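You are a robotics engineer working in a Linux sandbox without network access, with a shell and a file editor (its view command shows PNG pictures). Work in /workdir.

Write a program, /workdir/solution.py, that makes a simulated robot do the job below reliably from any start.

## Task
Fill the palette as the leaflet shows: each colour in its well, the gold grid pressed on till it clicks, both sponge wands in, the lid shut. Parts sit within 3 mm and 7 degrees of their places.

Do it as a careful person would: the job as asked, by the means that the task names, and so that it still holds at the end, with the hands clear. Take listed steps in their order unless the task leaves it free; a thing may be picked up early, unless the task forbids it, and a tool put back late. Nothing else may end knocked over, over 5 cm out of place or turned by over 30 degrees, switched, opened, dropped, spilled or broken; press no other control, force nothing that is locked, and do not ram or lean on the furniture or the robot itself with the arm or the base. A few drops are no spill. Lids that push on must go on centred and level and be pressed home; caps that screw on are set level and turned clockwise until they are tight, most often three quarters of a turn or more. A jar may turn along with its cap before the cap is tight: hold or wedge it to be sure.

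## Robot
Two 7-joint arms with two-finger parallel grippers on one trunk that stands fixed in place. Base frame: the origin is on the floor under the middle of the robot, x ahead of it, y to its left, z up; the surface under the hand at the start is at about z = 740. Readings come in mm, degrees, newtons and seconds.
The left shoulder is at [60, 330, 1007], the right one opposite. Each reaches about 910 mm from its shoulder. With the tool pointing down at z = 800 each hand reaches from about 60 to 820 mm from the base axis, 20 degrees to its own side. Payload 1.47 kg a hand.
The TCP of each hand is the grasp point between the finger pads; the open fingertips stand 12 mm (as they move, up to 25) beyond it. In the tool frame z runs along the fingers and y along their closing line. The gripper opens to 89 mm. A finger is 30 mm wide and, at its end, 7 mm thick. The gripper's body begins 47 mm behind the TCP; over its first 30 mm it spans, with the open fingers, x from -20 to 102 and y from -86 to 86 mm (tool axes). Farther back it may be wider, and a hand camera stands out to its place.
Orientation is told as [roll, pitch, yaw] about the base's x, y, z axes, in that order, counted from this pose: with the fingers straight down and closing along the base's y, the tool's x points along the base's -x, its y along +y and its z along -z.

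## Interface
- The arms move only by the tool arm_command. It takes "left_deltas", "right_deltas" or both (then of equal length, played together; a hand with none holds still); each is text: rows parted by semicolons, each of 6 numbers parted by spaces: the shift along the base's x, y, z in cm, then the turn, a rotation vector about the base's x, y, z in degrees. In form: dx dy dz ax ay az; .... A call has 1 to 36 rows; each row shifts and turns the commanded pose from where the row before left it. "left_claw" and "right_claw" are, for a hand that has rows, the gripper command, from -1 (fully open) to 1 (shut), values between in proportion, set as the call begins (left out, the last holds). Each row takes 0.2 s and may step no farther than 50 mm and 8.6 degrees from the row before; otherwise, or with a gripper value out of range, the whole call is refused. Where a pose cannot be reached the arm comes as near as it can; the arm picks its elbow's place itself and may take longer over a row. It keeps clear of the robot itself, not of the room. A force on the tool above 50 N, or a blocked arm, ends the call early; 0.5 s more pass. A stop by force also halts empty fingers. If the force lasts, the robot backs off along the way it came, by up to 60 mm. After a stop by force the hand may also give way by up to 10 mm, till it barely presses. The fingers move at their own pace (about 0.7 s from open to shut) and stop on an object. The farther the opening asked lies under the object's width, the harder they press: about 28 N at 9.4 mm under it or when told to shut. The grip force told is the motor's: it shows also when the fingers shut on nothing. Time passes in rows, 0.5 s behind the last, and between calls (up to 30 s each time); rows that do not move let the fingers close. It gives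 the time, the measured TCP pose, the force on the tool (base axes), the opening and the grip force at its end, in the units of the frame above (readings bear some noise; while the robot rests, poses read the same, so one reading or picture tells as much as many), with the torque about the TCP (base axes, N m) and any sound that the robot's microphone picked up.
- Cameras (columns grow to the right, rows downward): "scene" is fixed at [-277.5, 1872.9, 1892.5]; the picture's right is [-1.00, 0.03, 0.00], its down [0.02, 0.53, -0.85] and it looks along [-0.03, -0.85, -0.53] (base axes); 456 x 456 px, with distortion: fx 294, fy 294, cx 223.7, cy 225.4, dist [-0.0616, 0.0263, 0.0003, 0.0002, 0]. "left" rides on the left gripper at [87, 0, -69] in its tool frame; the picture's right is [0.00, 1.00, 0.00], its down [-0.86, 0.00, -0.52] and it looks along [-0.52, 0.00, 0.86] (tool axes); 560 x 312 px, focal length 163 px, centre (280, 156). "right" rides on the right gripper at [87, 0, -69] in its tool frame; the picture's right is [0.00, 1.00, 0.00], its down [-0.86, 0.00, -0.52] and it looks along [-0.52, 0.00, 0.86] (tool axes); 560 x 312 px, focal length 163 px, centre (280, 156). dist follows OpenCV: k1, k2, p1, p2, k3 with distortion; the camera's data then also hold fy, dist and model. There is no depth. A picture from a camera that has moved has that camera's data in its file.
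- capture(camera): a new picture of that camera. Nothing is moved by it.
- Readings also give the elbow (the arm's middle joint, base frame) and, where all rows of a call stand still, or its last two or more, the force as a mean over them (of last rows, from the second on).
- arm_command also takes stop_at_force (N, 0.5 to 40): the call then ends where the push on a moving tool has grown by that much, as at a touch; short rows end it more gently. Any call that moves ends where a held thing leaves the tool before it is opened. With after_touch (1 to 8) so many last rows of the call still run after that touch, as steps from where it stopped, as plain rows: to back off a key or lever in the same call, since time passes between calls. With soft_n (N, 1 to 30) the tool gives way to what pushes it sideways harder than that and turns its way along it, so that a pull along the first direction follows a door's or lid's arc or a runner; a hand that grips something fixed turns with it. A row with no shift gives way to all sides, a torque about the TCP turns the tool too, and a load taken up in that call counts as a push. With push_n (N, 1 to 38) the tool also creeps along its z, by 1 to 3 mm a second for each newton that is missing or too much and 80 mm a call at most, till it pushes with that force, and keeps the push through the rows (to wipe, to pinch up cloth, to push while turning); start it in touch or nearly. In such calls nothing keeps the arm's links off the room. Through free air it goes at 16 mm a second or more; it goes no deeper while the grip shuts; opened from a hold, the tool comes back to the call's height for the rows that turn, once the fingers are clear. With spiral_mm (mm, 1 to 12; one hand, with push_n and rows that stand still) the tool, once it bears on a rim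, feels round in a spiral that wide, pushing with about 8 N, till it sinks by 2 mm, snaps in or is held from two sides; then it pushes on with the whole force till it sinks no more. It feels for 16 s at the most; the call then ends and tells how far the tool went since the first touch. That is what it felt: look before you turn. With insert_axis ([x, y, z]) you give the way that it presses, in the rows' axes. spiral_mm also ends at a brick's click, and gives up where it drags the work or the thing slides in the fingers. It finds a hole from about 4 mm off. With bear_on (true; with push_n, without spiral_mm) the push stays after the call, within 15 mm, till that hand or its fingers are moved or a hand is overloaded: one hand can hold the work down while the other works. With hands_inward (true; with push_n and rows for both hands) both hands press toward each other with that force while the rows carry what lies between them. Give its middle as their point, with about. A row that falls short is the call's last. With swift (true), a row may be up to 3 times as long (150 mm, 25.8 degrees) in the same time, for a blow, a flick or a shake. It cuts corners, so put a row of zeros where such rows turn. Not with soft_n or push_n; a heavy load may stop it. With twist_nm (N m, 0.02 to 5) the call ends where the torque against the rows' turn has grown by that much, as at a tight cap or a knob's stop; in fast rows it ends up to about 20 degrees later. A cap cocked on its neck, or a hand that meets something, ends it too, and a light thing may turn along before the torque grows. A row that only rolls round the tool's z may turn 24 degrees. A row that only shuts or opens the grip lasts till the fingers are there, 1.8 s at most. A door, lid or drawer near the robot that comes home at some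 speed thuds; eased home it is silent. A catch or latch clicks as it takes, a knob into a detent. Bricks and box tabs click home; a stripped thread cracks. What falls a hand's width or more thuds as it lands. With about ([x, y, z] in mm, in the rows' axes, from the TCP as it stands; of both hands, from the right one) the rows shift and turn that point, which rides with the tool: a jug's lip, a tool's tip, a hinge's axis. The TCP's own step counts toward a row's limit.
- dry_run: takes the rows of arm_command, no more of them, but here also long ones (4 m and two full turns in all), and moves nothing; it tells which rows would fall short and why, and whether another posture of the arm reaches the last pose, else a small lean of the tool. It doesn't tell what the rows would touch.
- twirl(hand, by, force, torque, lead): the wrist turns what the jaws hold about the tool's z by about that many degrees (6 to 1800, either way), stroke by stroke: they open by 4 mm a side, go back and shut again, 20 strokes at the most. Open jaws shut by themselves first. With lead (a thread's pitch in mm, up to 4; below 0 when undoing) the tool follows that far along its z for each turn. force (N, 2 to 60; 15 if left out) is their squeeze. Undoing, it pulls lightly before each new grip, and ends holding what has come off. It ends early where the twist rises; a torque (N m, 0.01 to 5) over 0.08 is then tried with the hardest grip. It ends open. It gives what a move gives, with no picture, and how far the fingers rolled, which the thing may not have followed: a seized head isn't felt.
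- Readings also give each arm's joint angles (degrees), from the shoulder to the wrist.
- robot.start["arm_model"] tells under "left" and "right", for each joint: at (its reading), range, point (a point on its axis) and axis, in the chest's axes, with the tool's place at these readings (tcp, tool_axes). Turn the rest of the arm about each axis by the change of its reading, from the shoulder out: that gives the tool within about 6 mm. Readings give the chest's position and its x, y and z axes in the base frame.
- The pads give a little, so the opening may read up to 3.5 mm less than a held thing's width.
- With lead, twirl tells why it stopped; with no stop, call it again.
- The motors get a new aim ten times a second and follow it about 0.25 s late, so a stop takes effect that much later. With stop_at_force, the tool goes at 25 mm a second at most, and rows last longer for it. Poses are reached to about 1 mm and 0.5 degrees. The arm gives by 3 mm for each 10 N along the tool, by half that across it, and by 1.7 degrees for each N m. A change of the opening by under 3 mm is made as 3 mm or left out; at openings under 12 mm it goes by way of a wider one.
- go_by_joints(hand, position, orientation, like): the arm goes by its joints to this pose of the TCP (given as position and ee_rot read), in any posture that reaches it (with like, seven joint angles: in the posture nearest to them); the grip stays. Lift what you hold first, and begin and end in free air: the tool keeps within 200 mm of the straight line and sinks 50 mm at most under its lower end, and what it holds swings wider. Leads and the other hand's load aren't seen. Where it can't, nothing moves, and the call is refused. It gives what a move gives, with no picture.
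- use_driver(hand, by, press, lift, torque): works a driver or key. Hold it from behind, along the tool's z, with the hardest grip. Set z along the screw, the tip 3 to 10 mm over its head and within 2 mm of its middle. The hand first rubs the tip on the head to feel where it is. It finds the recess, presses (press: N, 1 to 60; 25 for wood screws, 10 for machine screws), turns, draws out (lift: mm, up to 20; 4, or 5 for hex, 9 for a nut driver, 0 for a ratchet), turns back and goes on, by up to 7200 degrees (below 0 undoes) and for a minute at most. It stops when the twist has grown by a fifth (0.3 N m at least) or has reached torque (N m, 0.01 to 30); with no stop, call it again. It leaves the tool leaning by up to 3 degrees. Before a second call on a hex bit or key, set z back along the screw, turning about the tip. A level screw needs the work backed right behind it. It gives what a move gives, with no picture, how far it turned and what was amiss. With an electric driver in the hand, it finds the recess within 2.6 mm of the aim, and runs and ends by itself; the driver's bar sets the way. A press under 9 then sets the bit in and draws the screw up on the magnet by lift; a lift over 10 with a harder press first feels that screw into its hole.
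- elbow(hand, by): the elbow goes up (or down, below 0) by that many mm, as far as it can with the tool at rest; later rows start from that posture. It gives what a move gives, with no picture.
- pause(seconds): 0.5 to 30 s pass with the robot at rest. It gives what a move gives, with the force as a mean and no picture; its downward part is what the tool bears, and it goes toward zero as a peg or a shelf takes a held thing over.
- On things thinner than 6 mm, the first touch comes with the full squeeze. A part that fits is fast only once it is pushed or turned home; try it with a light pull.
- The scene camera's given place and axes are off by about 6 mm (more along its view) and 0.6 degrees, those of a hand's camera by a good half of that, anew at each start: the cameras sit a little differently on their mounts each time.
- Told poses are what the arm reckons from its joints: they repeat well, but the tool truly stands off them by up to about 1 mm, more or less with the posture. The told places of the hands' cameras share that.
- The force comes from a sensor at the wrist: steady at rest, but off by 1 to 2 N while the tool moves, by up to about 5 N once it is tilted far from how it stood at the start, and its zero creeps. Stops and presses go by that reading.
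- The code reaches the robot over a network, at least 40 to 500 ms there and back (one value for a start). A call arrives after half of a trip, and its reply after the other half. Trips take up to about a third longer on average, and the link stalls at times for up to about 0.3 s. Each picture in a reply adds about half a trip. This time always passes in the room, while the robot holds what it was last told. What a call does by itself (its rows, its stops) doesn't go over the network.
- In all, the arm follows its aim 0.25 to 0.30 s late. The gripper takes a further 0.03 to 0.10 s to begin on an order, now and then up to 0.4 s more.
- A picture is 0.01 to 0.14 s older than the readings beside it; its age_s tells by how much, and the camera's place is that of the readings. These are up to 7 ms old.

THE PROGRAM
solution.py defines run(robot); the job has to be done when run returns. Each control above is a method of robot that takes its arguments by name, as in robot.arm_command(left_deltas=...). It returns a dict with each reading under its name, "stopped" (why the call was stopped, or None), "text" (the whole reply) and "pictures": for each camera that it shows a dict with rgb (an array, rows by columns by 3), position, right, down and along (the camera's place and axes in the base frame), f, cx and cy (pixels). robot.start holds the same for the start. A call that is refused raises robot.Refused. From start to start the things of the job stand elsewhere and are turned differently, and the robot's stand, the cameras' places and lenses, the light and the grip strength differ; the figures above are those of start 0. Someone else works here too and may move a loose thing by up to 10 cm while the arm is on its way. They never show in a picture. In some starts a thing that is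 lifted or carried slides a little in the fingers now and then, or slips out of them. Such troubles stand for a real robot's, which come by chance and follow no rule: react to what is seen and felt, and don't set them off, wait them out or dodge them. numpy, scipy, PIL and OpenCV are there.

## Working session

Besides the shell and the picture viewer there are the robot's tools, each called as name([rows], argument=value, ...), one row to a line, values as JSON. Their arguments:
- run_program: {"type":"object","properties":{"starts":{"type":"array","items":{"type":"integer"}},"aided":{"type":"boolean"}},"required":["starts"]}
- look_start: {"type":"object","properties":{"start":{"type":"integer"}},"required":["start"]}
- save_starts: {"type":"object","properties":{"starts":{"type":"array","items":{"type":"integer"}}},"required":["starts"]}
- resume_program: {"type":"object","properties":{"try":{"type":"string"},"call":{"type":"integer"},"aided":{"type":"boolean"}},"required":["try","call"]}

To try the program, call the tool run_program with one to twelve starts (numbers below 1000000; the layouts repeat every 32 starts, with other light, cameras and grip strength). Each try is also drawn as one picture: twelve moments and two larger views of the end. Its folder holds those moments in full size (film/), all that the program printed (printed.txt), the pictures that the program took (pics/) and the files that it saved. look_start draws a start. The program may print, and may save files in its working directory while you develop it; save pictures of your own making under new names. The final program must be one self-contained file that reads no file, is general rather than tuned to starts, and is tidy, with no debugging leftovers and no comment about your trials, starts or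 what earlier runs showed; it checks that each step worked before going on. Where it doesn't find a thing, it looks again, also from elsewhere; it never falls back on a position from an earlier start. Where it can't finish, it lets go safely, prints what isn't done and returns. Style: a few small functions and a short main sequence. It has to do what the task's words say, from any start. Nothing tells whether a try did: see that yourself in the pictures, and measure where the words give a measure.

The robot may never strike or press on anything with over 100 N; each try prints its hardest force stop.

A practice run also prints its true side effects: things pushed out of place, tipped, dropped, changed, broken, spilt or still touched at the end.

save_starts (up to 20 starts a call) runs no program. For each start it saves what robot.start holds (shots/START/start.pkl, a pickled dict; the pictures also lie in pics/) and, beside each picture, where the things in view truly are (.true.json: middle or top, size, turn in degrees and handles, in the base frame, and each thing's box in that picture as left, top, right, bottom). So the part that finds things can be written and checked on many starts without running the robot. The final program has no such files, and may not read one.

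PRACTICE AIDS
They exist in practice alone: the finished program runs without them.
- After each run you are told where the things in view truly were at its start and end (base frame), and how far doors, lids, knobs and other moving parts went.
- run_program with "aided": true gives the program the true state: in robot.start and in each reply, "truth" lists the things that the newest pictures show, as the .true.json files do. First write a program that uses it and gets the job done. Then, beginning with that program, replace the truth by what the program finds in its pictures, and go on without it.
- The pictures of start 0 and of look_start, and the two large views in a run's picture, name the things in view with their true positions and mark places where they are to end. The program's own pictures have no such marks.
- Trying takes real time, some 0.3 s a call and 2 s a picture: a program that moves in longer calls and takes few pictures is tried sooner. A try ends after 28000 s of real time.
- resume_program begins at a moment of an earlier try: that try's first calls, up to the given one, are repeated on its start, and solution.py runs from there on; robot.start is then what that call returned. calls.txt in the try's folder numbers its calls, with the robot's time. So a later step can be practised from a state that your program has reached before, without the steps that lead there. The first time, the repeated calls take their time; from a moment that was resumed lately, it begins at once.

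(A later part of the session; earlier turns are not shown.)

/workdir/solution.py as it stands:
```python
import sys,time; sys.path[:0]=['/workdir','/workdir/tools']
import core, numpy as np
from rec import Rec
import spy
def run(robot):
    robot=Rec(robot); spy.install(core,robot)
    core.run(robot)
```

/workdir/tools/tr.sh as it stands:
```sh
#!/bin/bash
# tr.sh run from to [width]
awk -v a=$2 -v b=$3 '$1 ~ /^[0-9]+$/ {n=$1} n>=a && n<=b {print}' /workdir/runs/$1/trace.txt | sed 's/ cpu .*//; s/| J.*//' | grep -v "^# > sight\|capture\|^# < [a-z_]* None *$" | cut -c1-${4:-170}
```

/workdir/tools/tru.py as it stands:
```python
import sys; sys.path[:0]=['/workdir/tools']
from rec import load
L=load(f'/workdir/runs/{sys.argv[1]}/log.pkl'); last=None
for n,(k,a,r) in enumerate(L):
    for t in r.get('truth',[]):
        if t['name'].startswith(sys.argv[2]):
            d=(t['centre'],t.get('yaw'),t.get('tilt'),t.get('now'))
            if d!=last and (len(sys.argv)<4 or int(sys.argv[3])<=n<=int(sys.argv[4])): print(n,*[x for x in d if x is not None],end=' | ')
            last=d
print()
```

run_program(starts=[2012,2013,2014,2015,2016,2017,2018,2019,2020,2021,2022,2023], aided=true)

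```text
start 2012: the program ran to its end; ended at 519 s after 317 calls; force stops 0; side effects: none; picture: runs/040_start2012/film.png
truly, at the start (base frame, mm): cream colour pan middle [433.0, -23.0, 744.0], turned 8.0 degrees; yellow colour pan middle [728.0, -450.0, 744.0], turned -16.0 degrees; orange colour pan middle [521.0, -277.0, 744.0], turned -124.0 degrees; pink colour pan middle [570.0, 76.0, 744.0], turned -97.0 degrees; red colour pan middle [493.0, -1.0, 744.0], turned -19.0 degrees; brown colour pan middle [564.0, 192.0, 744.0], turned -74.0 degrees; green colour pan middle [635.0, -240.0, 744.0], turned -9.0 degrees; blue colour pan middle [696.0, 179.0, 744.0], turned -78.0 degrees; purple colour pan middle [461.0, -309.0, 744.0], turned 87.0 degrees; sponge wand middle [666.0, -334.0, 755.0], turned 169.0 degrees; sponge wand middle [710.0, -342.0, 755.0], turned 169.0 degrees; gold grid middle [689.0, 64.0, 744.0], turned -99.0 degrees; balm stick middle [446.0, 250.0, 771.0], turned -84.0 degrees; cream jar middle [511.0, 250.0, 760.0], turned -84.0 degrees; serum bottle middle [576.0, 250.0, 778.0], turned -84.0 degrees; soap carton middle [646.0, 250.0, 765.0], turned -84.0 degrees
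truly, at the end (base frame, mm): cream colour pan middle [675.0, -81.0, 752.0], turned 0.0 degrees; yellow colour pan middle [674.0, -119.0, 752.0], turned 90.0 degrees; orange colour pan middle [674.0, -158.0, 752.0], turned -90.0 degrees; pink colour pan middle [637.0, -81.0, 752.0], turned -90.0 degrees; red colour pan middle [637.0, -120.0, 752.0], turned 0.0 degrees; brown colour pan middle [637.0, -158.0, 752.0], turned -90.0 degrees; green colour pan middle [598.0, -82.0, 752.0], turned 90.0 degrees; blue colour pan middle [598.0, -120.0, 752.0], turned 180.0 degrees; purple colour pan middle [599.0, -158.0, 752.0], turned -180.0 degrees; sponge wand middle [551.0, -120.0, 754.0], turned -180.0 degrees; sponge wand middle [566.0, -120.0, 754.0], turned -180.0 degrees; gold grid middle [637.0, -120.0, 756.0], turned -90.0 degrees; palette lid middle [619.0, -120.0, 762.0], turned to -0.0 degrees (shut 0.0, open 112.0); palette case middle [623.0, -120.0, 754.0], turned -90.0 degrees; applicator rest middle [687.0, -338.0, 748.0], turned -101.0 degrees; leaflet middle [953.0, -168.0, 873.0], turned -94.0 degrees
truly, parts that move: palette lid turns from 0 (shut) to 112 (open) degrees: 112 at the start, -0 to 112 on the way, -0 at the end
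[25] the cream pan is not where it was

start 2013: the program ran to its end; ended at 732 s after 374 calls; force stops 0; side effects: none; picture: runs/040_start2013/film.png
truly, at the start (base frame, mm): cream colour pan middle [429.0, -95.0, 744.0], turned 50.0 degrees; yellow colour pan middle [699.0, -189.0, 744.0], turned -117.0 degrees; orange colour pan middle [542.0, -295.0, 744.0], turned -110.0 degrees; pink colour pan middle [389.0, -22.0, 744.0], turned -11.0 degrees; red colour pan middle [456.0, -178.0, 744.0], turned -140.0 degrees; brown colour pan middle [725.0, -100.0, 744.0], turned -153.0 degrees; green colour pan middle [782.0, 34.0, 744.0], turned -117.0 degrees; blue colour pan middle [423.0, 35.0, 744.0], turned 50.0 degrees; purple colour pan middle [431.0, 125.0, 744.0], turned -20.0 degrees; sponge wand middle [625.0, -298.0, 755.0], turned 156.0 degrees; sponge wand middle [665.0, -316.0, 755.0], turned 156.0 degrees; gold grid middle [644.0, 156.0, 744.0], turned -76.0 degrees; palette case middle [572.0, -70.0, 754.0], turned -90.0 degrees; balm stick middle [396.0, 300.0, 771.0], turned -84.0 degrees; palette lid middle [681.0, -70.0, 839.0], turned to 112.0 degrees (shut 0.0, open 112.0); cream jar middle [461.0, 300.0, 760.0], turned -84.0 degrees
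truly, at the end (base frame, mm): cream colour pan middle [624.0, -33.0, 752.0], turned 90.0 degrees; yellow colour pan middle [625.0, -71.0, 752.0], turned -90.0 degrees; orange colour pan middle [625.0, -108.0, 752.0], turned -90.0 degrees; pink colour pan middle [586.0, -33.0, 752.0], turned 0.0 degrees; red colour pan middle [587.0, -70.0, 752.0], turned 0.0 degrees; brown colour pan middle [587.0, -108.0, 752.0], turned -90.0 degrees; green colour pan middle [548.0, -32.0, 752.0], turned -90.0 degrees; blue colour pan middle [549.0, -70.0, 752.0], turned 90.0 degrees; purple colour pan middle [549.0, -108.0, 752.0], turned 0.0 degrees; sponge wand middle [501.0, -71.0, 754.0], turned 180.0 degrees; sponge wand middle [516.0, -70.0, 754.0], turned -180.0 degrees; gold grid middle [587.0, -70.0, 756.0], turned -90.0 degrees; palette lid middle [569.0, -70.0, 762.0], turned to -0.0 degrees (shut 0.0, open 112.0); palette case middle [573.0, -70.0, 754.0], turned -90.0 degrees; balm stick middle [396.0, 300.0, 771.0], turned -84.0 degrees; applicator rest middle [645.0, -307.0, 748.0], turned -114.0 degrees
truly, parts that move: palette lid turns from 0 (shut) to 112 (open) degrees: 112 at the start, -0 to 112 on the way, -0 at the end
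[52] the green pan is not where it was
[76] no clear way for the right hand

start 2014: the program ran to its end; ended at 791 s after 369 calls; force stops 0; side effects: none; picture: runs/040_start2014/film.png
truly, at the start (base frame, mm): cream colour pan middle [494.0, 126.0, 744.0], turned 78.0 degrees; yellow colour pan middle [462.0, -209.0, 744.0], turned -114.0 degrees; orange colour pan middle [718.0, -205.0, 744.0], turned 106.0 degrees; pink colour pan middle [490.0, 76.0, 744.0], turned -85.0 degrees; red colour pan middle [491.0, -311.0, 744.0], turned 131.0 degrees; brown colour pan middle [381.0, 78.0, 744.0], turned -3.0 degrees; green colour pan middle [582.0, -349.0, 744.0], turned 20.0 degrees; blue colour pan middle [660.0, -92.0, 744.0], turned 178.0 degrees; purple colour pan middle [447.0, 219.0, 744.0], turned 42.0 degrees; sponge wand middle [597.0, -258.0, 755.0], turned 171.0 degrees; sponge wand middle [640.0, -265.0, 755.0], turned 171.0 degrees; gold grid middle [668.0, 150.0, 744.0], turned -15.0 degrees; palette lid middle [631.0, -70.0, 839.0], turned to 112.0 degrees (shut 0.0, open 112.0); palette case middle [522.0, -70.0, 754.0], turned -90.0 degrees; serum bottle middle [476.0, 300.0, 778.0], turned -84.0 degrees; soap carton middle [546.0, 300.0, 765.0], turned -84.0 degrees
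truly, at the end (base frame, mm): cream colour pan middle [574.0, -31.0, 752.0], turned -180.0 degrees; yellow colour pan middle [575.0, -69.0, 752.0], turned -90.0 degrees; orange colour pan middle [574.0, -108.0, 752.0], turned 180.0 degrees; pink colour pan middle [537.0, -31.0, 752.0], turned -90.0 degrees; red colour pan middle [536.0, -69.0, 752.0], turned -180.0 degrees; brown colour pan middle [537.0, -107.0, 752.0], turned 0.0 degrees; green colour pan middle [498.0, -31.0, 752.0], turned 90.0 degrees; blue colour pan middle [499.0, -69.0, 752.0], turned -180.0 degrees; purple colour pan middle [499.0, -107.0, 752.0], turned -90.0 degrees; sponge wand middle [451.0, -70.0, 754.0], turned 0.0 degrees; sponge wand middle [466.0, -71.0, 754.0], turned 180.0 degrees; gold grid middle [537.0, -69.0, 756.0], turned 0.0 degrees; palette lid middle [519.0, -69.0, 762.0], turned to -0.0 degrees (shut 0.0, open 112.0); palette case middle [523.0, -69.0, 754.0], turned -90.0 degrees; applicator rest middle [618.0, -261.0, 748.0], turned -99.0 degrees; balm stick middle [346.0, 300.0, 771.0], turned -84.0 degrees
truly, parts that move: palette lid turns from 0 (shut) to 112 (open) degrees: 112 at the start, -0 to 112 on the way, -0 at the end
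[78] the cream pan does not go in
[282] the left hand was stopped in row 10 (left hand): the held thing left the tool

start 2015: the program ran to its end; ended at 534 s after 331 calls; force stops 0; side effects: none; picture: runs/040_start2015/film.png
truly, at the start (base frame, mm): cream colour pan middle [455.0, 242.0, 744.0], turned -53.0 degrees; yellow colour pan middle [637.0, -193.0, 744.0], turned -42.0 degrees; orange colour pan middle [472.0, -214.0, 744.0], turned -135.0 degrees; pink colour pan middle [684.0, 90.0, 744.0], turned -128.0 degrees; red colour pan middle [582.0, -194.0, 744.0], turned -101.0 degrees; brown colour pan middle [531.0, 117.0, 744.0], turned 50.0 degrees; green colour pan middle [563.0, -333.0, 744.0], turned -111.0 degrees; blue colour pan middle [544.0, 177.0, 744.0], turned 98.0 degrees; purple colour pan middle [587.0, 109.0, 744.0], turned 153.0 degrees; sponge wand middle [647.0, -307.0, 755.0], turned 153.0 degrees; sponge wand middle [686.0, -327.0, 755.0], turned 153.0 degrees; gold grid middle [715.0, 205.0, 744.0], turned 91.0 degrees; balm stick middle [446.0, 300.0, 771.0], turned -84.0 degrees; cream jar middle [511.0, 300.0, 760.0], turned -84.0 degrees; serum bottle middle [576.0, 300.0, 778.0], turned -84.0 degrees; soap carton middle [646.0, 300.0, 765.0], turned -84.0 degrees
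truly, at the end (base frame, mm): cream colour pan middle [675.0, -32.0, 752.0], turned -91.0 degrees; yellow colour pan middle [674.0, -70.0, 752.0], turned -1.0 degrees; orange colour pan middle [674.0, -108.0, 752.0], turned -91.0 degrees; pink colour pan middle [637.0, -32.0, 752.0], turned 180.0 degrees; red colour pan middle [637.0, -69.0, 752.0], turned 0.0 degrees; brown colour pan middle [636.0, -108.0, 752.0], turned 90.0 degrees; green colour pan middle [599.0, -32.0, 752.0], turned -90.0 degrees; blue colour pan middle [599.0, -70.0, 752.0], turned 90.0 degrees; purple colour pan middle [598.0, -108.0, 752.0], turned 180.0 degrees; sponge wand middle [551.0, -69.0, 754.0], turned 179.0 degrees; sponge wand middle [566.0, -69.0, 754.0], turned 179.0 degrees; gold grid middle [636.0, -70.0, 756.0], turned 89.0 degrees; palette lid middle [619.0, -70.0, 762.0], turned to -0.0 degrees (shut 0.0, open 112.0); palette case middle [623.0, -70.0, 754.0], turned -91.0 degrees; leaflet middle [868.0, -117.0, 873.0], turned -92.0 degrees; applicator rest middle [665.0, -317.0, 748.0], turned -117.0 degrees
truly, parts that move: palette lid turns from 0 (shut) to 112 (open) degrees: 112 at the start, -0 to 112 on the way, -0 at the end

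start 2016: the program ran to its end; ended at 575 s after 339 calls; force stops 0; side effects: none; picture: runs/040_start2016/film.png
truly, at the start (base frame, mm): cream colour pan middle [543.0, -204.0, 744.0], turned 132.0 degrees; yellow colour pan middle [450.0, -238.0, 744.0], turned -135.0 degrees; orange colour pan middle [578.0, -284.0, 744.0], turned 174.0 degrees; pink colour pan middle [484.0, -108.0, 744.0], turned -43.0 degrees; red colour pan middle [608.0, -225.0, 744.0], turned -74.0 degrees; brown colour pan middle [707.0, 44.0, 744.0], turned 72.0 degrees; green colour pan middle [475.0, 20.0, 744.0], turned 121.0 degrees; blue colour pan middle [461.0, 182.0, 744.0], turned 26.0 degrees; sponge wand middle [677.0, -263.0, 755.0], turned 164.0 degrees; sponge wand middle [719.0, -276.0, 755.0], turned 164.0 degrees; gold grid middle [657.0, 172.0, 744.0], turned 132.0 degrees; balm stick middle [446.0, 300.0, 771.0], turned -84.0 degrees; cream jar middle [511.0, 300.0, 760.0], turned -84.0 degrees; serum bottle middle [576.0, 300.0, 778.0], turned -84.0 degrees; palette case middle [622.0, -70.0, 754.0], turned -90.0 degrees; palette lid middle [731.0, -70.0, 839.0], turned to 112.0 degrees (shut 0.0, open 112.0)
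truly, at the end (base frame, mm): cream colour pan middle [674.0, -31.0, 752.0], turned -180.0 degrees; yellow colour pan middle [674.0, -69.0, 752.0], turned -90.0 degrees; orange colour pan middle [674.0, -108.0, 752.0], turned -90.0 degrees; pink colour pan middle [637.0, -31.0, 752.0], turned 0.0 degrees; red colour pan middle [637.0, -70.0, 752.0], turned 0.0 degrees; brown colour pan middle [637.0, -107.0, 752.0], turned -180.0 degrees; green colour pan middle [598.0, -31.0, 752.0], turned -180.0 degrees; blue colour pan middle [599.0, -69.0, 752.0], turned 0.0 degrees; purple colour pan middle [598.0, -108.0, 752.0], turned -90.0 degrees; sponge wand middle [551.0, -69.0, 754.0], turned 180.0 degrees; sponge wand middle [566.0, -69.0, 754.0], turned -180.0 degrees; gold grid middle [637.0, -69.0, 756.0], turned 90.0 degrees; palette lid middle [619.0, -69.0, 762.0], turned to -0.0 degrees (shut 0.0, open 112.0); palette case middle [623.0, -69.0, 754.0], turned -90.0 degrees; applicator rest middle [698.0, -269.0, 748.0], turned -106.0 degrees; leaflet middle [939.0, -109.0, 873.0], turned -90.0 degrees
truly, parts that move: palette lid turns from 0 (shut) to 112 (open) degrees: 112 at the start, -0 to 112 on the way, -0 at the end

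start 2017: the program ran to its end; ended at 656 s after 363 calls; force stops 0; side effects: none; picture: runs/040_start2017/film.png
truly, at the start (base frame, mm): cream colour pan middle [493.0, 14.0, 744.0], turned -87.0 degrees; yellow colour pan middle [645.0, -290.0, 744.0], turned 35.0 degrees; orange colour pan middle [628.0, -402.0, 744.0], turned -3.0 degrees; pink colour pan middle [409.0, 33.0, 744.0], turned -93.0 degrees; red colour pan middle [384.0, -47.0, 744.0], turned 28.0 degrees; brown colour pan middle [440.0, 133.0, 744.0], turned -131.0 degrees; green colour pan middle [392.0, -366.0, 744.0], turned -16.0 degrees; blue colour pan middle [543.0, 153.0, 744.0], turned 144.0 degrees; purple colour pan middle [416.0, -171.0, 744.0], turned 66.0 degrees; sponge wand middle [494.0, -336.0, 755.0], turned -149.0 degrees; sponge wand middle [531.0, -314.0, 755.0], turned -149.0 degrees; gold grid middle [687.0, 107.0, 744.0], turned 90.0 degrees; palette lid middle [681.0, -120.0, 839.0], turned to 112.0 degrees (shut 0.0, open 112.0); palette case middle [572.0, -120.0, 754.0], turned -90.0 degrees; applicator rest middle [512.0, -325.0, 748.0], turned -59.0 degrees; serum bottle middle [526.0, 250.0, 778.0], turned -84.0 degrees
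truly, at the end (base frame, mm): cream colour pan middle [624.0, -82.0, 752.0], turned -90.0 degrees; yellow colour pan middle [624.0, -120.0, 752.0], turned 90.0 degrees; orange colour pan middle [624.0, -158.0, 752.0], turned 90.0 degrees; pink colour pan middle [587.0, -83.0, 752.0], turned -89.0 degrees; red colour pan middle [586.0, -120.0, 752.0], turned 90.0 degrees; brown colour pan middle [586.0, -158.0, 752.0], turned -90.0 degrees; green colour pan middle [548.0, -82.0, 752.0], turned 89.0 degrees; blue colour pan middle [549.0, -121.0, 752.0], turned 90.0 degrees; purple colour pan middle [549.0, -158.0, 752.0], turned 90.0 degrees; sponge wand middle [516.0, -120.0, 754.0], turned -180.0 degrees; sponge wand middle [501.0, -121.0, 754.0], turned -180.0 degrees; gold grid middle [587.0, -120.0, 756.0], turned 90.0 degrees; palette lid middle [569.0, -120.0, 762.0], turned to -0.0 degrees (shut 0.0, open 112.0); palette case middle [573.0, -120.0, 754.0], turned -90.0 degrees; applicator rest middle [513.0, -325.0, 748.0], turned -59.0 degrees; leaflet middle [880.0, -199.0, 873.0], turned -89.0 degrees
truly, parts that move: palette lid turns from 0 (shut) to 112 (open) degrees: 112 at the start, -0 to 112 on the way, -0 at the end
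[134] the brown pan has moved in the fingers
[205] the blue pan does not go in
[268] the left hand was stopped in row 4 (left hand): the held thing left the tool

start 2018: the program ran to its end; ended at 491 s after 305 calls; force stops 0; side effects: none; picture: runs/040_start2018/film.png
truly, at the start (base frame, mm): cream colour pan middle [441.0, -109.0, 744.0], turned 0.0 degrees; yellow colour pan middle [544.0, -262.0, 744.0], turned 105.0 degrees; orange colour pan middle [535.0, -195.0, 744.0], turned -105.0 degrees; pink colour pan middle [571.0, 74.0, 744.0], turned 47.0 degrees; red colour pan middle [543.0, -361.0, 744.0], turned -39.0 degrees; brown colour pan middle [442.0, 84.0, 744.0], turned 43.0 degrees; green colour pan middle [609.0, -367.0, 744.0], turned -25.0 degrees; blue colour pan middle [465.0, -221.0, 744.0], turned -178.0 degrees; purple colour pan middle [733.0, -181.0, 744.0], turned -96.0 degrees; sponge wand middle [652.0, -277.0, 755.0], turned -176.0 degrees; sponge wand middle [696.0, -275.0, 755.0], turned -176.0 degrees; gold grid middle [716.0, 192.0, 744.0], turned 7.0 degrees; balm stick middle [446.0, 300.0, 771.0], turned -84.0 degrees; cream jar middle [511.0, 300.0, 760.0], turned -84.0 degrees; palette case middle [622.0, -70.0, 754.0], turned -90.0 degrees; serum bottle middle [576.0, 300.0, 778.0], turned -84.0 degrees
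truly, at the end (base frame, mm): cream colour pan middle [674.0, -31.0, 752.0], turned 0.0 degrees; yellow colour pan middle [674.0, -70.0, 752.0], turned 180.0 degrees; orange colour pan middle [675.0, -108.0, 752.0], turned -90.0 degrees; pink colour pan middle [636.0, -31.0, 752.0], turned 90.0 degrees; red colour pan middle [637.0, -70.0, 752.0], turned 0.0 degrees; brown colour pan middle [636.0, -108.0, 752.0], turned 90.0 degrees; green colour pan middle [599.0, -31.0, 752.0], turned 0.0 degrees; blue colour pan middle [599.0, -69.0, 752.0], turned -180.0 degrees; purple colour pan middle [598.0, -108.0, 752.0], turned 0.0 degrees; sponge wand middle [551.0, -69.0, 754.0], turned -180.0 degrees; sponge wand middle [567.0, -70.0, 754.0], turned 0.0 degrees; gold grid middle [637.0, -70.0, 756.0], turned 0.0 degrees; palette lid middle [619.0, -70.0, 762.0], turned to -0.0 degrees (shut 0.0, open 112.0); palette case middle [623.0, -70.0, 754.0], turned -90.0 degrees; applicator rest middle [675.0, -276.0, 748.0], turned -86.0 degrees; leaflet middle [948.0, -46.0, 873.0], turned -88.0 degrees
truly, parts that move: palette lid turns from 0 (shut) to 112 (open) degrees: 112 at the start, -0 to 112 on the way, -0 at the end

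start 2019: the program ran to its end; ended at 565 s after 328 calls; force stops 0; side effects: none; picture: runs/040_start2019/film.png
truly, at the start (base frame, mm): cream colour pan middle [381.0, -9.0, 744.0], turned -88.0 degrees; yellow colour pan middle [392.0, -306.0, 744.0], turned -144.0 degrees; orange colour pan middle [454.0, 8.0, 744.0], turned 163.0 degrees; pink colour pan middle [433.0, 174.0, 744.0], turned 173.0 degrees; red colour pan middle [737.0, -203.0, 744.0], turned 10.0 degrees; brown colour pan middle [381.0, 163.0, 744.0], turned 113.0 degrees; green colour pan middle [669.0, -188.0, 744.0], turned -28.0 degrees; blue colour pan middle [455.0, -173.0, 744.0], turned -48.0 degrees; purple colour pan middle [414.0, -68.0, 744.0], turned -21.0 degrees; sponge wand middle [626.0, -315.0, 755.0], turned -151.0 degrees; sponge wand middle [664.0, -293.0, 755.0], turned -151.0 degrees; gold grid middle [600.0, 123.0, 744.0], turned -44.0 degrees; balm stick middle [396.0, 300.0, 771.0], turned -84.0 degrees; cream jar middle [461.0, 300.0, 760.0], turned -84.0 degrees; serum bottle middle [526.0, 300.0, 778.0], turned -84.0 degrees; soap carton middle [596.0, 300.0, 765.0], turned -84.0 degrees
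truly, at the end (base frame, mm): cream colour pan middle [624.0, -32.0, 752.0], turned -90.0 degrees; yellow colour pan middle [624.0, -69.0, 752.0], turned -90.0 degrees; orange colour pan middle [624.0, -108.0, 752.0], turned 180.0 degrees; pink colour pan middle [587.0, -31.0, 752.0], turned -180.0 degrees; red colour pan middle [587.0, -69.0, 752.0], turned -90.0 degrees; brown colour pan middle [587.0, -108.0, 752.0], turned 90.0 degrees; green colour pan middle [549.0, -31.0, 752.0], turned 90.0 degrees; blue colour pan middle [548.0, -70.0, 752.0], turned 90.0 degrees; purple colour pan middle [549.0, -108.0, 752.0], turned 0.0 degrees; sponge wand middle [501.0, -71.0, 754.0], turned 180.0 degrees; sponge wand middle [516.0, -70.0, 754.0], turned -180.0 degrees; gold grid middle [587.0, -70.0, 756.0], turned 0.0 degrees; palette lid middle [569.0, -70.0, 762.0], turned to -0.0 degrees (shut 0.0, open 112.0); palette case middle [573.0, -70.0, 754.0], turned -90.0 degrees; leaflet middle [881.0, -66.0, 873.0], turned -86.0 degrees; balm stick middle [396.0, 300.0, 771.0], turned -84.0 degrees
truly, parts that move: palette lid turns from 0 (shut) to 112 (open) degrees: 112 at the start, -0 to 112 on the way, -0 at the end
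[206] the purple pan is not where it was

start 2020: the program ran to its end; ended at 597 s after 336 calls; force stops 0; side effects: none; picture: runs/040_start2020/film.png
truly, at the start (base frame, mm): cream colour pan middle [501.0, 79.0, 744.0], turned -159.0 degrees; yellow colour pan middle [427.0, 19.0, 744.0], turned 171.0 degrees; orange colour pan middle [528.0, -272.0, 744.0], turned -134.0 degrees; pink colour pan middle [564.0, 11.0, 744.0], turned -17.0 degrees; red colour pan middle [719.0, -353.0, 744.0], turned 97.0 degrees; brown colour pan middle [572.0, 153.0, 744.0], turned -9.0 degrees; green colour pan middle [412.0, -297.0, 744.0], turned -72.0 degrees; blue colour pan middle [443.0, -128.0, 744.0], turned -70.0 degrees; purple colour pan middle [778.0, -105.0, 744.0], turned -126.0 degrees; sponge wand middle [575.0, -360.0, 755.0], turned 176.0 degrees; sponge wand middle [619.0, -363.0, 755.0], turned 176.0 degrees; gold grid middle [691.0, 103.0, 744.0], turned 138.0 degrees; balm stick middle [396.0, 250.0, 771.0], turned -84.0 degrees; cream jar middle [461.0, 250.0, 760.0], turned -84.0 degrees; serum bottle middle [526.0, 250.0, 778.0], turned -84.0 degrees; palette case middle [572.0, -120.0, 754.0], turned -90.0 degrees
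truly, at the end (base frame, mm): cream colour pan middle [624.0, -81.0, 752.0], turned -180.0 degrees; yellow colour pan middle [625.0, -119.0, 752.0], turned -180.0 degrees; orange colour pan middle [624.0, -158.0, 752.0], turned -90.0 degrees; pink colour pan middle [587.0, -81.0, 752.0], turned 0.0 degrees; red colour pan middle [586.0, -119.0, 752.0], turned -179.0 degrees; brown colour pan middle [587.0, -157.0, 752.0], turned 0.0 degrees; green colour pan middle [549.0, -82.0, 752.0], turned 0.0 degrees; blue colour pan middle [549.0, -120.0, 752.0], turned -89.0 degrees; purple colour pan middle [548.0, -158.0, 752.0], turned 1.0 degrees; sponge wand middle [501.0, -119.0, 754.0], turned -180.0 degrees; sponge wand middle [516.0, -121.0, 754.0], turned -180.0 degrees; gold grid middle [586.0, -119.0, 756.0], turned -180.0 degrees; palette lid middle [569.0, -120.0, 762.0], turned to -0.0 degrees (shut 0.0, open 112.0); palette case middle [573.0, -120.0, 754.0], turned -90.0 degrees; applicator rest middle [598.0, -362.0, 748.0], turned -94.0 degrees; leaflet middle [917.0, -113.0, 873.0], turned -91.0 degrees
truly, parts that move: palette lid turns from 0 (shut) to 112 (open) degrees: 112 at the start, -0 to 112 on the way, -0 at the end

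start 2021: the program ran to its end; ended at 599 s after 304 calls; force stops 0; side effects: none; picture: runs/040_start2021/film.png
truly, at the start (base frame, mm): cream colour pan middle [483.0, -32.0, 744.0], turned -109.0 degrees; yellow colour pan middle [420.0, -54.0, 744.0], turned -84.0 degrees; orange colour pan middle [485.0, 33.0, 744.0], turned 34.0 degrees; pink colour pan middle [627.0, 62.0, 744.0], turned 23.0 degrees; red colour pan middle [498.0, -179.0, 744.0], turned 74.0 degrees; brown colour pan middle [568.0, 60.0, 744.0], turned -19.0 degrees; green colour pan middle [562.0, -200.0, 744.0], turned -179.0 degrees; blue colour pan middle [577.0, 218.0, 744.0], turned 150.0 degrees; purple colour pan middle [538.0, 117.0, 744.0], turned 67.0 degrees; sponge wand middle [615.0, -314.0, 755.0], turned 151.0 degrees; sponge wand middle [653.0, -335.0, 755.0], turned 151.0 degrees; gold grid middle [737.0, 165.0, 744.0], turned -101.0 degrees; balm stick middle [446.0, 300.0, 771.0], turned -84.0 degrees; cream jar middle [511.0, 300.0, 760.0], turned -84.0 degrees; serum bottle middle [576.0, 300.0, 778.0], turned -84.0 degrees; applicator rest middle [633.0, -324.0, 748.0], turned -119.0 degrees
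truly, at the end (base frame, mm): cream colour pan middle [674.0, -32.0, 752.0], turned -90.0 degrees; yellow colour pan middle [674.0, -70.0, 752.0], turned -90.0 degrees; orange colour pan middle [674.0, -108.0, 752.0], turned 90.0 degrees; pink colour pan middle [636.0, -32.0, 752.0], turned 90.0 degrees; red colour pan middle [636.0, -70.0, 752.0], turned 180.0 degrees; brown colour pan middle [636.0, -109.0, 752.0], turned 0.0 degrees; green colour pan middle [599.0, -32.0, 752.0], turned -179.0 degrees; blue colour pan middle [598.0, -70.0, 752.0], turned 90.0 degrees; purple colour pan middle [598.0, -109.0, 752.0], turned 0.0 degrees; sponge wand middle [551.0, -71.0, 754.0], turned 180.0 degrees; sponge wand middle [566.0, -71.0, 754.0], turned 180.0 degrees; gold grid middle [637.0, -70.0, 756.0], turned -90.0 degrees; palette lid middle [619.0, -70.0, 762.0], turned to -0.0 degrees (shut 0.0, open 112.0); palette case middle [623.0, -70.0, 754.0], turned -90.0 degrees; balm stick middle [446.0, 300.0, 771.0], turned -84.0 degrees; applicator rest middle [634.0, -324.0, 748.0], turned -118.0 degrees
truly, parts that move: palette lid turns from 0 (shut) to 112 (open) degrees: 112 at the start, -0 to 112 on the way, -0 at the end
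[87] the pink pan is not where it was

start 2022: the program ran to its end; ended at 692 s after 352 calls; force stops 0; side effects: none; picture: runs/040_start2022/film.png
truly, at the start (base frame, mm): cream colour pan middle [474.0, 80.0, 744.0], turned -97.0 degrees; yellow colour pan middle [359.0, -300.0, 744.0], turned 109.0 degrees; orange colour pan middle [668.0, -111.0, 744.0], turned 38.0 degrees; pink colour pan middle [377.0, 0.0, 744.0], turned 83.0 degrees; red colour pan middle [606.0, -200.0, 744.0], turned -147.0 degrees; brown colour pan middle [382.0, -217.0, 744.0], turned -108.0 degrees; green colour pan middle [348.0, 149.0, 744.0], turned 40.0 degrees; blue colour pan middle [321.0, 64.0, 744.0], turned -71.0 degrees; purple colour pan middle [358.0, -107.0, 744.0], turned -32.0 degrees; sponge wand middle [536.0, -276.0, 755.0], turned 176.0 degrees; sponge wand middle [580.0, -279.0, 755.0], turned 176.0 degrees; gold grid middle [518.0, 199.0, 744.0], turned 177.0 degrees; serum bottle middle [476.0, 300.0, 778.0], turned -84.0 degrees; palette lid middle [631.0, -70.0, 839.0], turned to 112.0 degrees (shut 0.0, open 112.0); cream jar middle [411.0, 300.0, 760.0], turned -84.0 degrees; balm stick middle [346.0, 300.0, 771.0], turned -84.0 degrees
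truly, at the end (base frame, mm): cream colour pan middle [574.0, -32.0, 752.0], turned -90.0 degrees; yellow colour pan middle [574.0, -70.0, 752.0], turned 180.0 degrees; orange colour pan middle [574.0, -108.0, 752.0], turned 180.0 degrees; pink colour pan middle [537.0, -32.0, 752.0], turned 90.0 degrees; red colour pan middle [537.0, -70.0, 752.0], turned 0.0 degrees; brown colour pan middle [536.0, -108.0, 752.0], turned -90.0 degrees; green colour pan middle [499.0, -32.0, 752.0], turned 90.0 degrees; blue colour pan middle [499.0, -70.0, 752.0], turned -90.0 degrees; purple colour pan middle [499.0, -108.0, 752.0], turned 0.0 degrees; sponge wand middle [451.0, -69.0, 754.0], turned 180.0 degrees; sponge wand middle [466.0, -69.0, 754.0], turned 180.0 degrees; gold grid middle [537.0, -70.0, 756.0], turned 180.0 degrees; palette lid middle [519.0, -70.0, 762.0], turned to -0.0 degrees (shut 0.0, open 112.0); palette case middle [523.0, -70.0, 754.0], turned -90.0 degrees; applicator rest middle [557.0, -278.0, 748.0], turned -94.0 degrees; balm stick middle [346.0, 300.0, 771.0], turned -84.0 degrees
truly, parts that move: palette lid turns from 0 (shut) to 112 (open) degrees: 112 at the start, -0 to 112 on the way, -0 at the end
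[171] the right hand was stopped in row 4 (right hand): the held thing left the tool

start 2023: the program ran to its end; ended at 577 s after 335 calls; force stops 0; side effects: none; picture: runs/040_start2023/film.png
truly, at the start (base frame, mm): cream colour pan middle [686.0, -161.0, 744.0], turned 160.0 degrees; yellow colour pan middle [309.0, -149.0, 744.0], turned -66.0 degrees; orange colour pan middle [691.0, -434.0, 744.0], turned -23.0 degrees; pink colour pan middle [353.0, 65.0, 744.0], turned 167.0 degrees; red colour pan middle [678.0, -294.0, 744.0], turned 26.0 degrees; brown colour pan middle [510.0, -296.0, 744.0], turned -180.0 degrees; green colour pan middle [368.0, -193.0, 744.0], turned -22.0 degrees; blue colour pan middle [556.0, -49.0, 744.0], turned 173.0 degrees; purple colour pan middle [481.0, -351.0, 744.0], turned -54.0 degrees; sponge wand middle [564.0, -375.0, 755.0], turned -175.0 degrees; sponge wand middle [607.0, -371.0, 755.0], turned -175.0 degrees; gold grid middle [524.0, 63.0, 744.0], turned 159.0 degrees; serum bottle middle [476.0, 200.0, 778.0], turned -84.0 degrees; cream jar middle [411.0, 200.0, 760.0], turned -84.0 degrees; soap carton middle [546.0, 200.0, 765.0], turned -84.0 degrees; balm stick middle [346.0, 200.0, 771.0], turned -84.0 degrees
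truly, at the end (base frame, mm): cream colour pan middle [574.0, -131.0, 752.0], turned -180.0 degrees; yellow colour pan middle [575.0, -169.0, 752.0], turned 0.0 degrees; orange colour pan middle [575.0, -208.0, 752.0], turned 0.0 degrees; pink colour pan middle [537.0, -131.0, 752.0], turned -180.0 degrees; red colour pan middle [537.0, -169.0, 752.0], turned -90.0 degrees; brown colour pan middle [537.0, -208.0, 752.0], turned -90.0 degrees; green colour pan middle [499.0, -131.0, 752.0], turned 0.0 degrees; blue colour pan middle [499.0, -169.0, 752.0], turned -90.0 degrees; purple colour pan middle [499.0, -207.0, 752.0], turned 0.0 degrees; sponge wand middle [451.0, -169.0, 754.0], turned -180.0 degrees; sponge wand middle [467.0, -169.0, 754.0], turned -180.0 degrees; gold grid middle [537.0, -169.0, 756.0], turned 180.0 degrees; palette lid middle [519.0, -169.0, 762.0], turned to -0.0 degrees (shut 0.0, open 112.0); palette case middle [523.0, -169.0, 754.0], turned -90.0 degrees; applicator rest middle [585.0, -373.0, 748.0], turned -85.0 degrees; leaflet middle [839.0, -234.0, 873.0], turned -90.0 degrees
truly, parts that move: palette lid turns from 0 (shut) to 112 (open) degrees: 112 at the start, -0 to 112 on the way, -0 at the end
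[50] the cream pan is not where it was
```

```bash
cd /workdir; cp fallback_v5.py solution.py; python tools/tru.py 040_start2013 green 0 110; grep "^#" runs/040_start2013/trace.txt | sed -n 1,45p | grep -v "sight\|None *cpu\|remeas\|seen_held" | cut -c1-170; python tools/tru.py 040_start2023 cream 0 90;  python tools/tru.py 040_start2014 cream 0 110
```

```text
0 [782.0, 34.0, 744.0] -117.0 0 | 86 [770.0, 13.0, 776.0] -116.0 0 | 88 [559.0, 48.0, 778.0] -179.0 0 | 89 [585.0, 48.0, 744.0] -179.0 0 | 90 [585.0, 49.0, 744.0] -180.0 0 | 
# > survey .
# < survey True ([585.9, -70.8, 752.0, -0.2],[829.9, -71.0, 740.0, 1.8],cream pan@[428.7, -95.7, 748.0, -39.9],yellow pan@[698.5, -190.4, 748.0, -27.0],orange pan@[542.3,
# > over_lid .
# > lid_angle . [585.9, -70.8, 752.0, -0.2]
# < lid_angle 112.50  cpu 0.0
# < over_lid right  cpu 0.1
# > over_lid .
# > lid_angle . [585.9, -70.8, 752.0, -0.2]
# < lid_angle 81.50  cpu 0.0
# < over_lid right  cpu 0.1
# > take . brown pan@[725.5, -99.9, 748.0, 26.7]
# < take (right,G([0.7, 0.0, 20.8],0,0.0,0.0),[585.8, -108.8, 756.0, -0.2])  cpu 0.9
# > lay_aside . right
# > set_down . right G([0.7, 0.0, 20.8],270,0,0.0) [559.6, -190.8, 748.0, -0.2]
# > release right G([0.7, 0.0, 20.8],270,0,0.0) [559.6, -190.8, 748.0, -0.2]
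# > take . green pan@[782.5, 33.4, 748.0, -26.5]
# PRINT the green pan is not where it was
# > recover .
# > look_for . green pan@None
# PRINT no clear way for the right hand
# < look_for None green pan@[782.4, 32.8, 748.0, -26.4] flat cpu 1.4
# > take . green pan@[782.4, 32.8, 748.0, -26.4]
# < take (right,None,None)  cpu 1.0
# > lay_aside . right
# > set_down . right G([-9.3, 0.0, 23.7],180,35,0.0) [584.2, 49.2, 748.0, -0.2]
# > release right G([-9.3, 0.0, 23.7],180,35,0.0) [584.2, 49.2, 748.0, -0.2]
# > over_lid .
# > lid_angle . [585.9, -70.8, 752.0, -0.2]
# < lid_angle 73.00  cpu 0.0
# > lid_angle . [585.9, -70.8, 752.0, -0.2]
# < lid_angle 73.50  cpu 0.0
# < over_lid right  cpu 0.2
0 [686.0, -161.0, 744.0] 160.0 0 | 0 [411.0, 200.0, 760.0] -84.0 0 | 1 [686.0, -161.0, 744.0] 160.0 0 | 1 [411.0, 200.0, 760.0] -84.0 0 | 2 [686.0, -161.0, 744.0] 160.0 0 | 2 [411.0, 200.0, 760.0] -84.0 0 | 3 [686.0, -161.0, 744.0] 160.0 0 | 3 [411.0, 200.0, 760.0] -84.0 0 | 4 [686.0, -161.0, 744.0] 160.0 0 | 6 [411.0, 200.0, 760.0] -84.0 0 | 7 [686.0, -161.0, 744.0] 160.0 0 | 7 [411.0, 200.0, 760.0] -84.0 0 | 8 [686.0, -161.0, 744.0] 160.0 0 | 10 [411.0, 200.0, 760.0] -84.0 0 | 11 [686.0, -161.0, 744.0] 160.0 0 | 11 [411.0, 200.0, 760.0] -84.0 0 | 12 [686.0, -161.0, 744.0] 160.0 0 | 13 [411.0, 200.0, 760.0] -84.0 0 | 14 [686.0, -161.0, 744.0] 160.0 0 | 14 [411.0, 200.0, 760.0] -84.0 0 | 15 [686.0, -161.0, 744.0] 160.0 0 | 19 [411.0, 200.0, 760.0] -84.0 0 | 20 [686.0, -161.0, 744.0] 160.0 0 | 20 [411.0, 200.0, 760.0] -84.0 0 | 21 [686.0, -161.0, 744.0] 160.0 0 | 21 [411.0, 200.0, 760.0] -84.0 0 | 22 [686.0, -161.0, 744.0] 160.0 0 | 24 [411.0, 200.0, 760.0] -84.0 0 | 25 [686.0, -161.0, 744.0] 160.0 0 | 37 [686.0, -161.0, 744.0] 161.0 0 | 38 [686.0, -161.0, 778.0] 160.0 1 | 39 [485.0, -50.0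, 778.0] -180.0 0 | 39 [411.0, 200.0, 760.0] -84.0 0 | 40 [485.0, -50.0, 744.0] -180.0 0 | 40 [411.0, 200.0, 760.0] -84.0 0 | 41 [486.0, -50.0, 744.0] -180.0 0 | 41 [411.0, 200.0, 760.0] -84.0 0 | 42 [486.0, -50.0, 744.0] -180.0 0 | 42 [411.0, 200.0, 760.0] -84.0 0 | 43 [486.0, -50.0, 744.0] -180.0 0 | 43 [411.0, 200.0, 760.0] -84.0 0 | 44 [486.0, -50.0, 744.0] -180.0 0 | 49 [436.0, -33.0, 744.0] -180.0 0 | 49 [411.0, 200.0, 760.0] -84.0 0 | 50 [436.0, -33.0, 744.0] -180.0 0 | 50 [411.0, 200.0, 760.0] -84.0 0 | 51 [436.0, -33.0, 744.0] -180.0 0 | 51 [411.0, 200.0, 760.0] -84.0 0 | 52 [436.0, -33.0, 744.0] -180.0 0 | 52 [411.0, 200.0, 760.0] -84.0 0 | 53 [436.0, -33.0, 744.0] -180.0 0 | 53 [411.0, 200.0, 760.0] -84.0 0 | 54 [436.0, -33.0, 744.0] -180.0 0 | 54 [411.0, 200.0, 760.0] -84.0 0 | 55 [436.0, -33.0, 744.0] -180.0 0 | 55 [411.0, 200.0, 760.0] -84.0 0 | 56 [436.0, -33.0, 744.0] -180.0 0 | 56 [411.0, 200.0, 760.0] -84.0 0 | 57 [436.0, -33.0, 744.0] -180.0 0 | 57 [411.0, 200.0, 760.0] -84.0 0 | 58 [436.0, -33.0, 744.0] -180.0 0 | 58 [411.0, 200.0, 760.0] -84.0 0 | 59 [436.0, -33.0, 744.0] -180.0 0 | 59 [411.0, 200.0, 760.0] -84.0 0 | 60 [436.0, -33.0, 744.0] -180.0 0 | 60 [411.0, 200.0, 760.0] -84.0 0 | 61 [436.0, -33.0, 744.0] -180.0 0 | 61 [411.0, 200.0, 760.0] -84.0 0 | 62 [436.0, -33.0, 744.0] -180.0 0 | 62 [411.0, 200.0, 760.0] -84.0 0 | 63 [436.0, -33.0, 744.0] -180.0 0 | 63 [411.0, 200.0, 760.0] -84.0 0 | 64 [436.0, -33.0, 744.0] -180.0 0 | 64 [411.0, 200.0, 760.0] -84.0 0 | 65 [436.0, -33.0, 744.0] -180.0 0 | 65 [411.0, 200.0, 760.0] -84.0 0 | 66 [436.0, -33.0, 744.0] -180.0 0 | 66 [411.0, 200.0, 760.0] -84.0 0 | 67 [436.0, -33.0, 744.0] -180.0 0 | 67 [411.0, 200.0, 760.0] -84.0 0 | 68 [436.0, -33.0, 744.0] -180.0 0 | 68 [411.0, 200.0, 760.0] -84.0 0 | 69 [436.0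, -33.0, 744.0] -180.0 0 | 69 [411.0, 200.0, 760.0] -84.0 0 | 70 [436.0, -33.0, 779.0] -180.0 1 | 70 [411.0, 200.0, 760.0] -84.0 0 | 71 [573.0, -132.0, 786.0] -180.0 1 | 72 [573.0, -132.0, 767.0] -180.0 1 | 74 [573.0, -131.0, 767.0] -180.0 1 | 75 [573.0, -131.0, 754.0] -180.0 1 | 77 [574.0, -131.0, 752.0] -180.0 0 | 81 [411.0, 200.0, 760.0] -84.0 0 | 82 [574.0, -131.0, 752.0] -180.0 0 | 82 [411.0, 200.0, 760.0] -84.0 0 | 83 [574.0, -131.0, 752.0] -180.0 0 | 83 [411.0, 200.0, 760.0] -84.0 0 | 84 [574.0, -131.0, 752.0] -180.0 0 | 84 [411.0, 200.0, 760.0] -84.0 0 | 85 [574.0, -131.0, 752.0] -180.0 0 | 85 [411.0, 200.0, 760.0] -84.0 0 | 86 [574.0, -131.0, 752.0] -180.0 0 | 86 [411.0, 200.0, 760.0] -84.0 0 | 87 [574.0, -131.0, 752.0] -180.0 0 | 87 [411.0, 200.0, 760.0] -84.0 0 | 88 [574.0, -131.0, 752.0] -180.0 0 | 88 [411.0, 200.0, 760.0] -84.0 0 | 89 [574.0, -131.0, 752.0] -180.0 0 | 89 [411.0, 200.0, 760.0] -84.0 0 | 90 [574.0, -131.0, 752.0] -180.0 0 | 90 [411.0, 200.0, 760.0] -84.0 0 | 
0 [494.0, 126.0, 744.0] 78.0 0 | 5 [411.0, 300.0, 760.0] -84.0 0 | 6 [494.0, 126.0, 744.0] 78.0 0 | 6 [411.0, 300.0, 760.0] -84.0 0 | 7 [494.0, 126.0, 744.0] 78.0 0 | 9 [411.0, 300.0, 760.0] -84.0 0 | 10 [494.0, 126.0, 744.0] 78.0 0 | 10 [411.0, 300.0, 760.0] -84.0 0 | 11 [494.0, 126.0, 744.0] 78.0 0 | 13 [411.0, 300.0, 760.0] -84.0 0 | 14 [494.0, 126.0, 744.0] 78.0 0 | 14 [411.0, 300.0, 760.0] -84.0 0 | 15 [494.0, 126.0, 744.0] 78.0 0 | 18 [411.0, 300.0, 760.0] -84.0 0 | 19 [494.0, 126.0, 744.0] 78.0 0 | 54 [411.0, 300.0, 760.0] -84.0 0 | 55 [494.0, 126.0, 744.0] 78.0 0 | 55 [411.0, 300.0, 760.0] -84.0 0 | 56 [494.0, 126.0, 744.0] 78.0 0 | 56 [411.0, 300.0, 760.0] -84.0 0 | 57 [494.0, 126.0, 744.0] 78.0 0 | 57 [411.0, 300.0, 760.0] -84.0 0 | 58 [494.0, 126.0, 744.0] 78.0 0 | 58 [411.0, 300.0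, 760.0] -84.0 0 | 59 [494.0, 126.0, 744.0] 78.0 0 | 59 [411.0, 300.0, 760.0] -84.0 0 | 60 [494.0, 126.0, 744.0] 78.0 0 | 60 [411.0, 300.0, 760.0] -84.0 0 | 61 [494.0, 126.0, 744.0] 78.0 0 | 61 [411.0, 300.0, 760.0] -84.0 0 | 62 [494.0, 126.0, 744.0] 78.0 0 | 62 [411.0, 300.0, 760.0] -84.0 0 | 63 [494.0, 126.0, 778.0] 78.0 0 | 63 [411.0, 300.0, 760.0] -84.0 0 | 64 [574.0, -33.0, 786.0] -180.0 0 | 64 [411.0, 300.0, 760.0] -84.0 0 | 65 [574.0, -33.0, 767.0] -180.0 0 | 65 [411.0, 300.0, 760.0] -84.0 0 | 66 [574.0, -33.0, 767.0] -180.0 0 | 67 [575.0, -32.0, 767.0] -180.0 0 | 68 [574.0, -32.0, 752.0] 180.0 0 | 70 [575.0, -32.0, 752.0] -180.0 0 | 73 [573.0, -31.0, 752.0] -179.0 0 | 74 [573.0, -32.0, 752.0] -179.0 0 | 75 [573.0, -31.0, 752.0] -180.0 0 | 76 [573.0, -32.0, 752.0] -179.0 0 | 78 [573.0, -32.0, 752.0] -180.0 0 | 80 [574.0, -32.0, 752.0] -180.0 0 | 84 [411.0, 300.0, 760.0] -84.0 0 | 85 [574.0, -32.0, 752.0] -180.0 0 | 
```

```bash
cd /workdir; python tools/tru.py 040_start2013 "palette lid" 28 125 | tr '|' '\n' | awk '{print $1, $NF}' | tr '\n' ';'; echo; sh tools/tr.sh 040_start2013 49 90 150
```

```text
29 81.1;79 76.4;80 73.8;82 73.4;97 111.4;113 112.0;114 112.0;  ;
49 go_ r 1  120.3 [559.3,-191.9,800.9] [0.0,0.1,-90.2] F[-0.4,-0.4,0.1] w 31.9   
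50 arm r 9  123.0 [339.5,-330.7,1019.8] [0.1,0.2,-80.4] F[-0.1,-0.3,0.2] w 31.9   
51 arm l 16 claw=0.01 127.3 [766.5,40.5,806.4] [-0.3,25.0,153.4] F[0.0,-0.4,-0.5] w 44.5   
# PRINT the green pan is not where it was
# > recover .
53 arm l 3 claw=-0.09 129.8 [766.6,41.0,806.5] [-0.3,25.1,153.4] F[-0.2,-0.1,-0.6] w 48.3   
54 arm l 2  131.0 [766.6,40.7,807.4] [-0.3,25.1,153.4] F[0.0,-0.1,-0.4] w 48.3   
# > look_for . green pan@None
55 arm l 23 claw=-1.0 136.5 [476.6,118.9,941.2] [-0.2,0.0,19.8] F[0.0,0.1,-0.7] w 88.5   
57 arm l 22 claw=-1.0 142.2 [606.7,97.8,959.4] [0.1,-0.1,179.8] F[-0.1,0.1,-0.9] w 88.5   
59 arm l 12 claw=-1.0 145.9 [497.2,109.1,890.5] [0.0,-0.1,99.8] F[0.0,-0.2,-0.5] w 88.5   
61 arm l 13 claw=-1.0 149.8 [566.7,98.7,860.5] [0.4,0.2,9.8] F[-0.6,-0.3,-0.3] w 88.5   
63 arm l 14  154.0 [340.3,480.6,1020.6] [0.2,0.1,108.2] F[-0.1,-0.2,0.1] w 88.5   
64 go_ r 1  155.2 [340.0,-330.5,1019.7] [0.0,0.2,-80.4] F[-0.4,-0.3,0.3] w 31.9   
65 arm r 19 claw=-1.0 159.9 [462.4,-143.7,965.9] [0.1,0.0,139.0] F[0.1,-0.2,0.3] w 88.9   
66 go_ r 1  162.1 [462.7,-143.8,965.5] [0.1,0.0,139.0] F[-0.3,0.2,0.4] w 88.9   
67 arm r 6 claw=-1.0 164.1 [495.8,-90.9,950.8] [0.2,0.0,99.7] F[-0.1,-0.3,0.1] w 88.9   
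69 arm r 12 claw=-1.0 167.9 [625.6,-171.0,960.8] [-0.3,-0.3,179.9] F[-0.1,-0.1,0.4] w 88.9   
71 arm r 12 claw=-1.0 171.7 [475.6,-130.5,909.9] [0.2,0.1,-100.2] F[0.1,-0.5,0.1] w 88.9   
73 arm r 12 claw=-1.0 175.3 [566.1,-260.3,940.1] [0.1,0.3,-20.2] F[-0.4,0.0,0.4] w 88.9   
75 arm r 7 claw=-1.0 178.2 [455.9,-69.7,849.8] [-2.5,14.7,-10.5] F[-0.3,0.1,0.0] w 88.9   
# PRINT no clear way for the right hand
# < look_for None green pan@[782.4, 32.8, 748.0, -26.4] flat
# > take . green pan@[782.4, 32.8, 748.0, -26.4]
77 arm r 27 claw=0.01 186.1 [769.4,6.3,804.3] [0.0,35.0,-116.2] F[-0.3,0.1,0.2] w 43.7   
# < sight [781.9, 34.4, 748.0, -26.9] 
79 arm r 3  188.5 [774.5,19.1,786.3] [0.0,35.0,-116.7] F[-0.2,0.0,-0.1] w 43.7   
80 arm r 17 saf=4.0 192.6 [779.7,27.5,769.3] [0.1,35.0,-116.6] F[-0.1,0.0,0.7] w 43.7 STOP 16 (right hand): the force on the tool changed by as much a
81 arm r 1  193.6 [779.0,26.8,769.4] [0.1,35.1,-116.7] F[-1.6,-0.2,3.0] w 43.7   
82 arm r 2  194.8 [778.4,28.0,772.2] [-0.1,34.9,-117.2] F[-0.1,0.2,0.4] w 43.7   
83 arm r 2  196.1 [778.5,28.9,771.9] [-0.1,34.9,-116.7] F[-0.1,0.4,0.2] w 43.7   
84 arm r 2  197.5 [779.4,29.0,772.8] [-0.1,34.9,-117.2] F[-0.1,0.4,0.0] w 43.7   
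85 arm r 3 claw=0.55 199.4 [779.4,29.0,772.8] [-0.1,34.9,-117.2] F[-0.2,0.4,0.1] w 28.1   
86 arm r 5  201.3 [768.1,8.0,804.3] [-0.1,35.0,-116.7] F[-0.3,0.0,0.0] w 28.1   
# < take (right,None,None) 
# > lay_aside . right
# > set_down . right G([-9.3, 0.0, 23.7],180,35,0.0) [584.2, 49.2, 748.0, -0.2]
87 go_ r 1  203.2 [768.3,8.0,804.2] [-0.1,35.0,-116.7] F[-0.2,-0.2,0.0] w 28.1   
88 arm r 25  209.0 [554.0,48.4,807.2] [0.1,34.9,-179.9] F[0.2,0.0,0.2] w 28.1   
89 arm r 32 saf=3.0 216.1 [579.9,48.7,773.6] [0.1,35.0,-179.9] F[-0.3,-0.4,1.0] w 28.1 STOP 31 (right hand): the force on the tool changed by as much 
90 arm r 1  217.1 [580.0,48.8,773.5] [0.0,35.2,179.9] F[0.8,-0.6,3.1] w 28.1   
# > release right G([-9.3, 0.0, 23.7],180,35,0.0) [584.2, 49.2, 748.0, -0.2]
```

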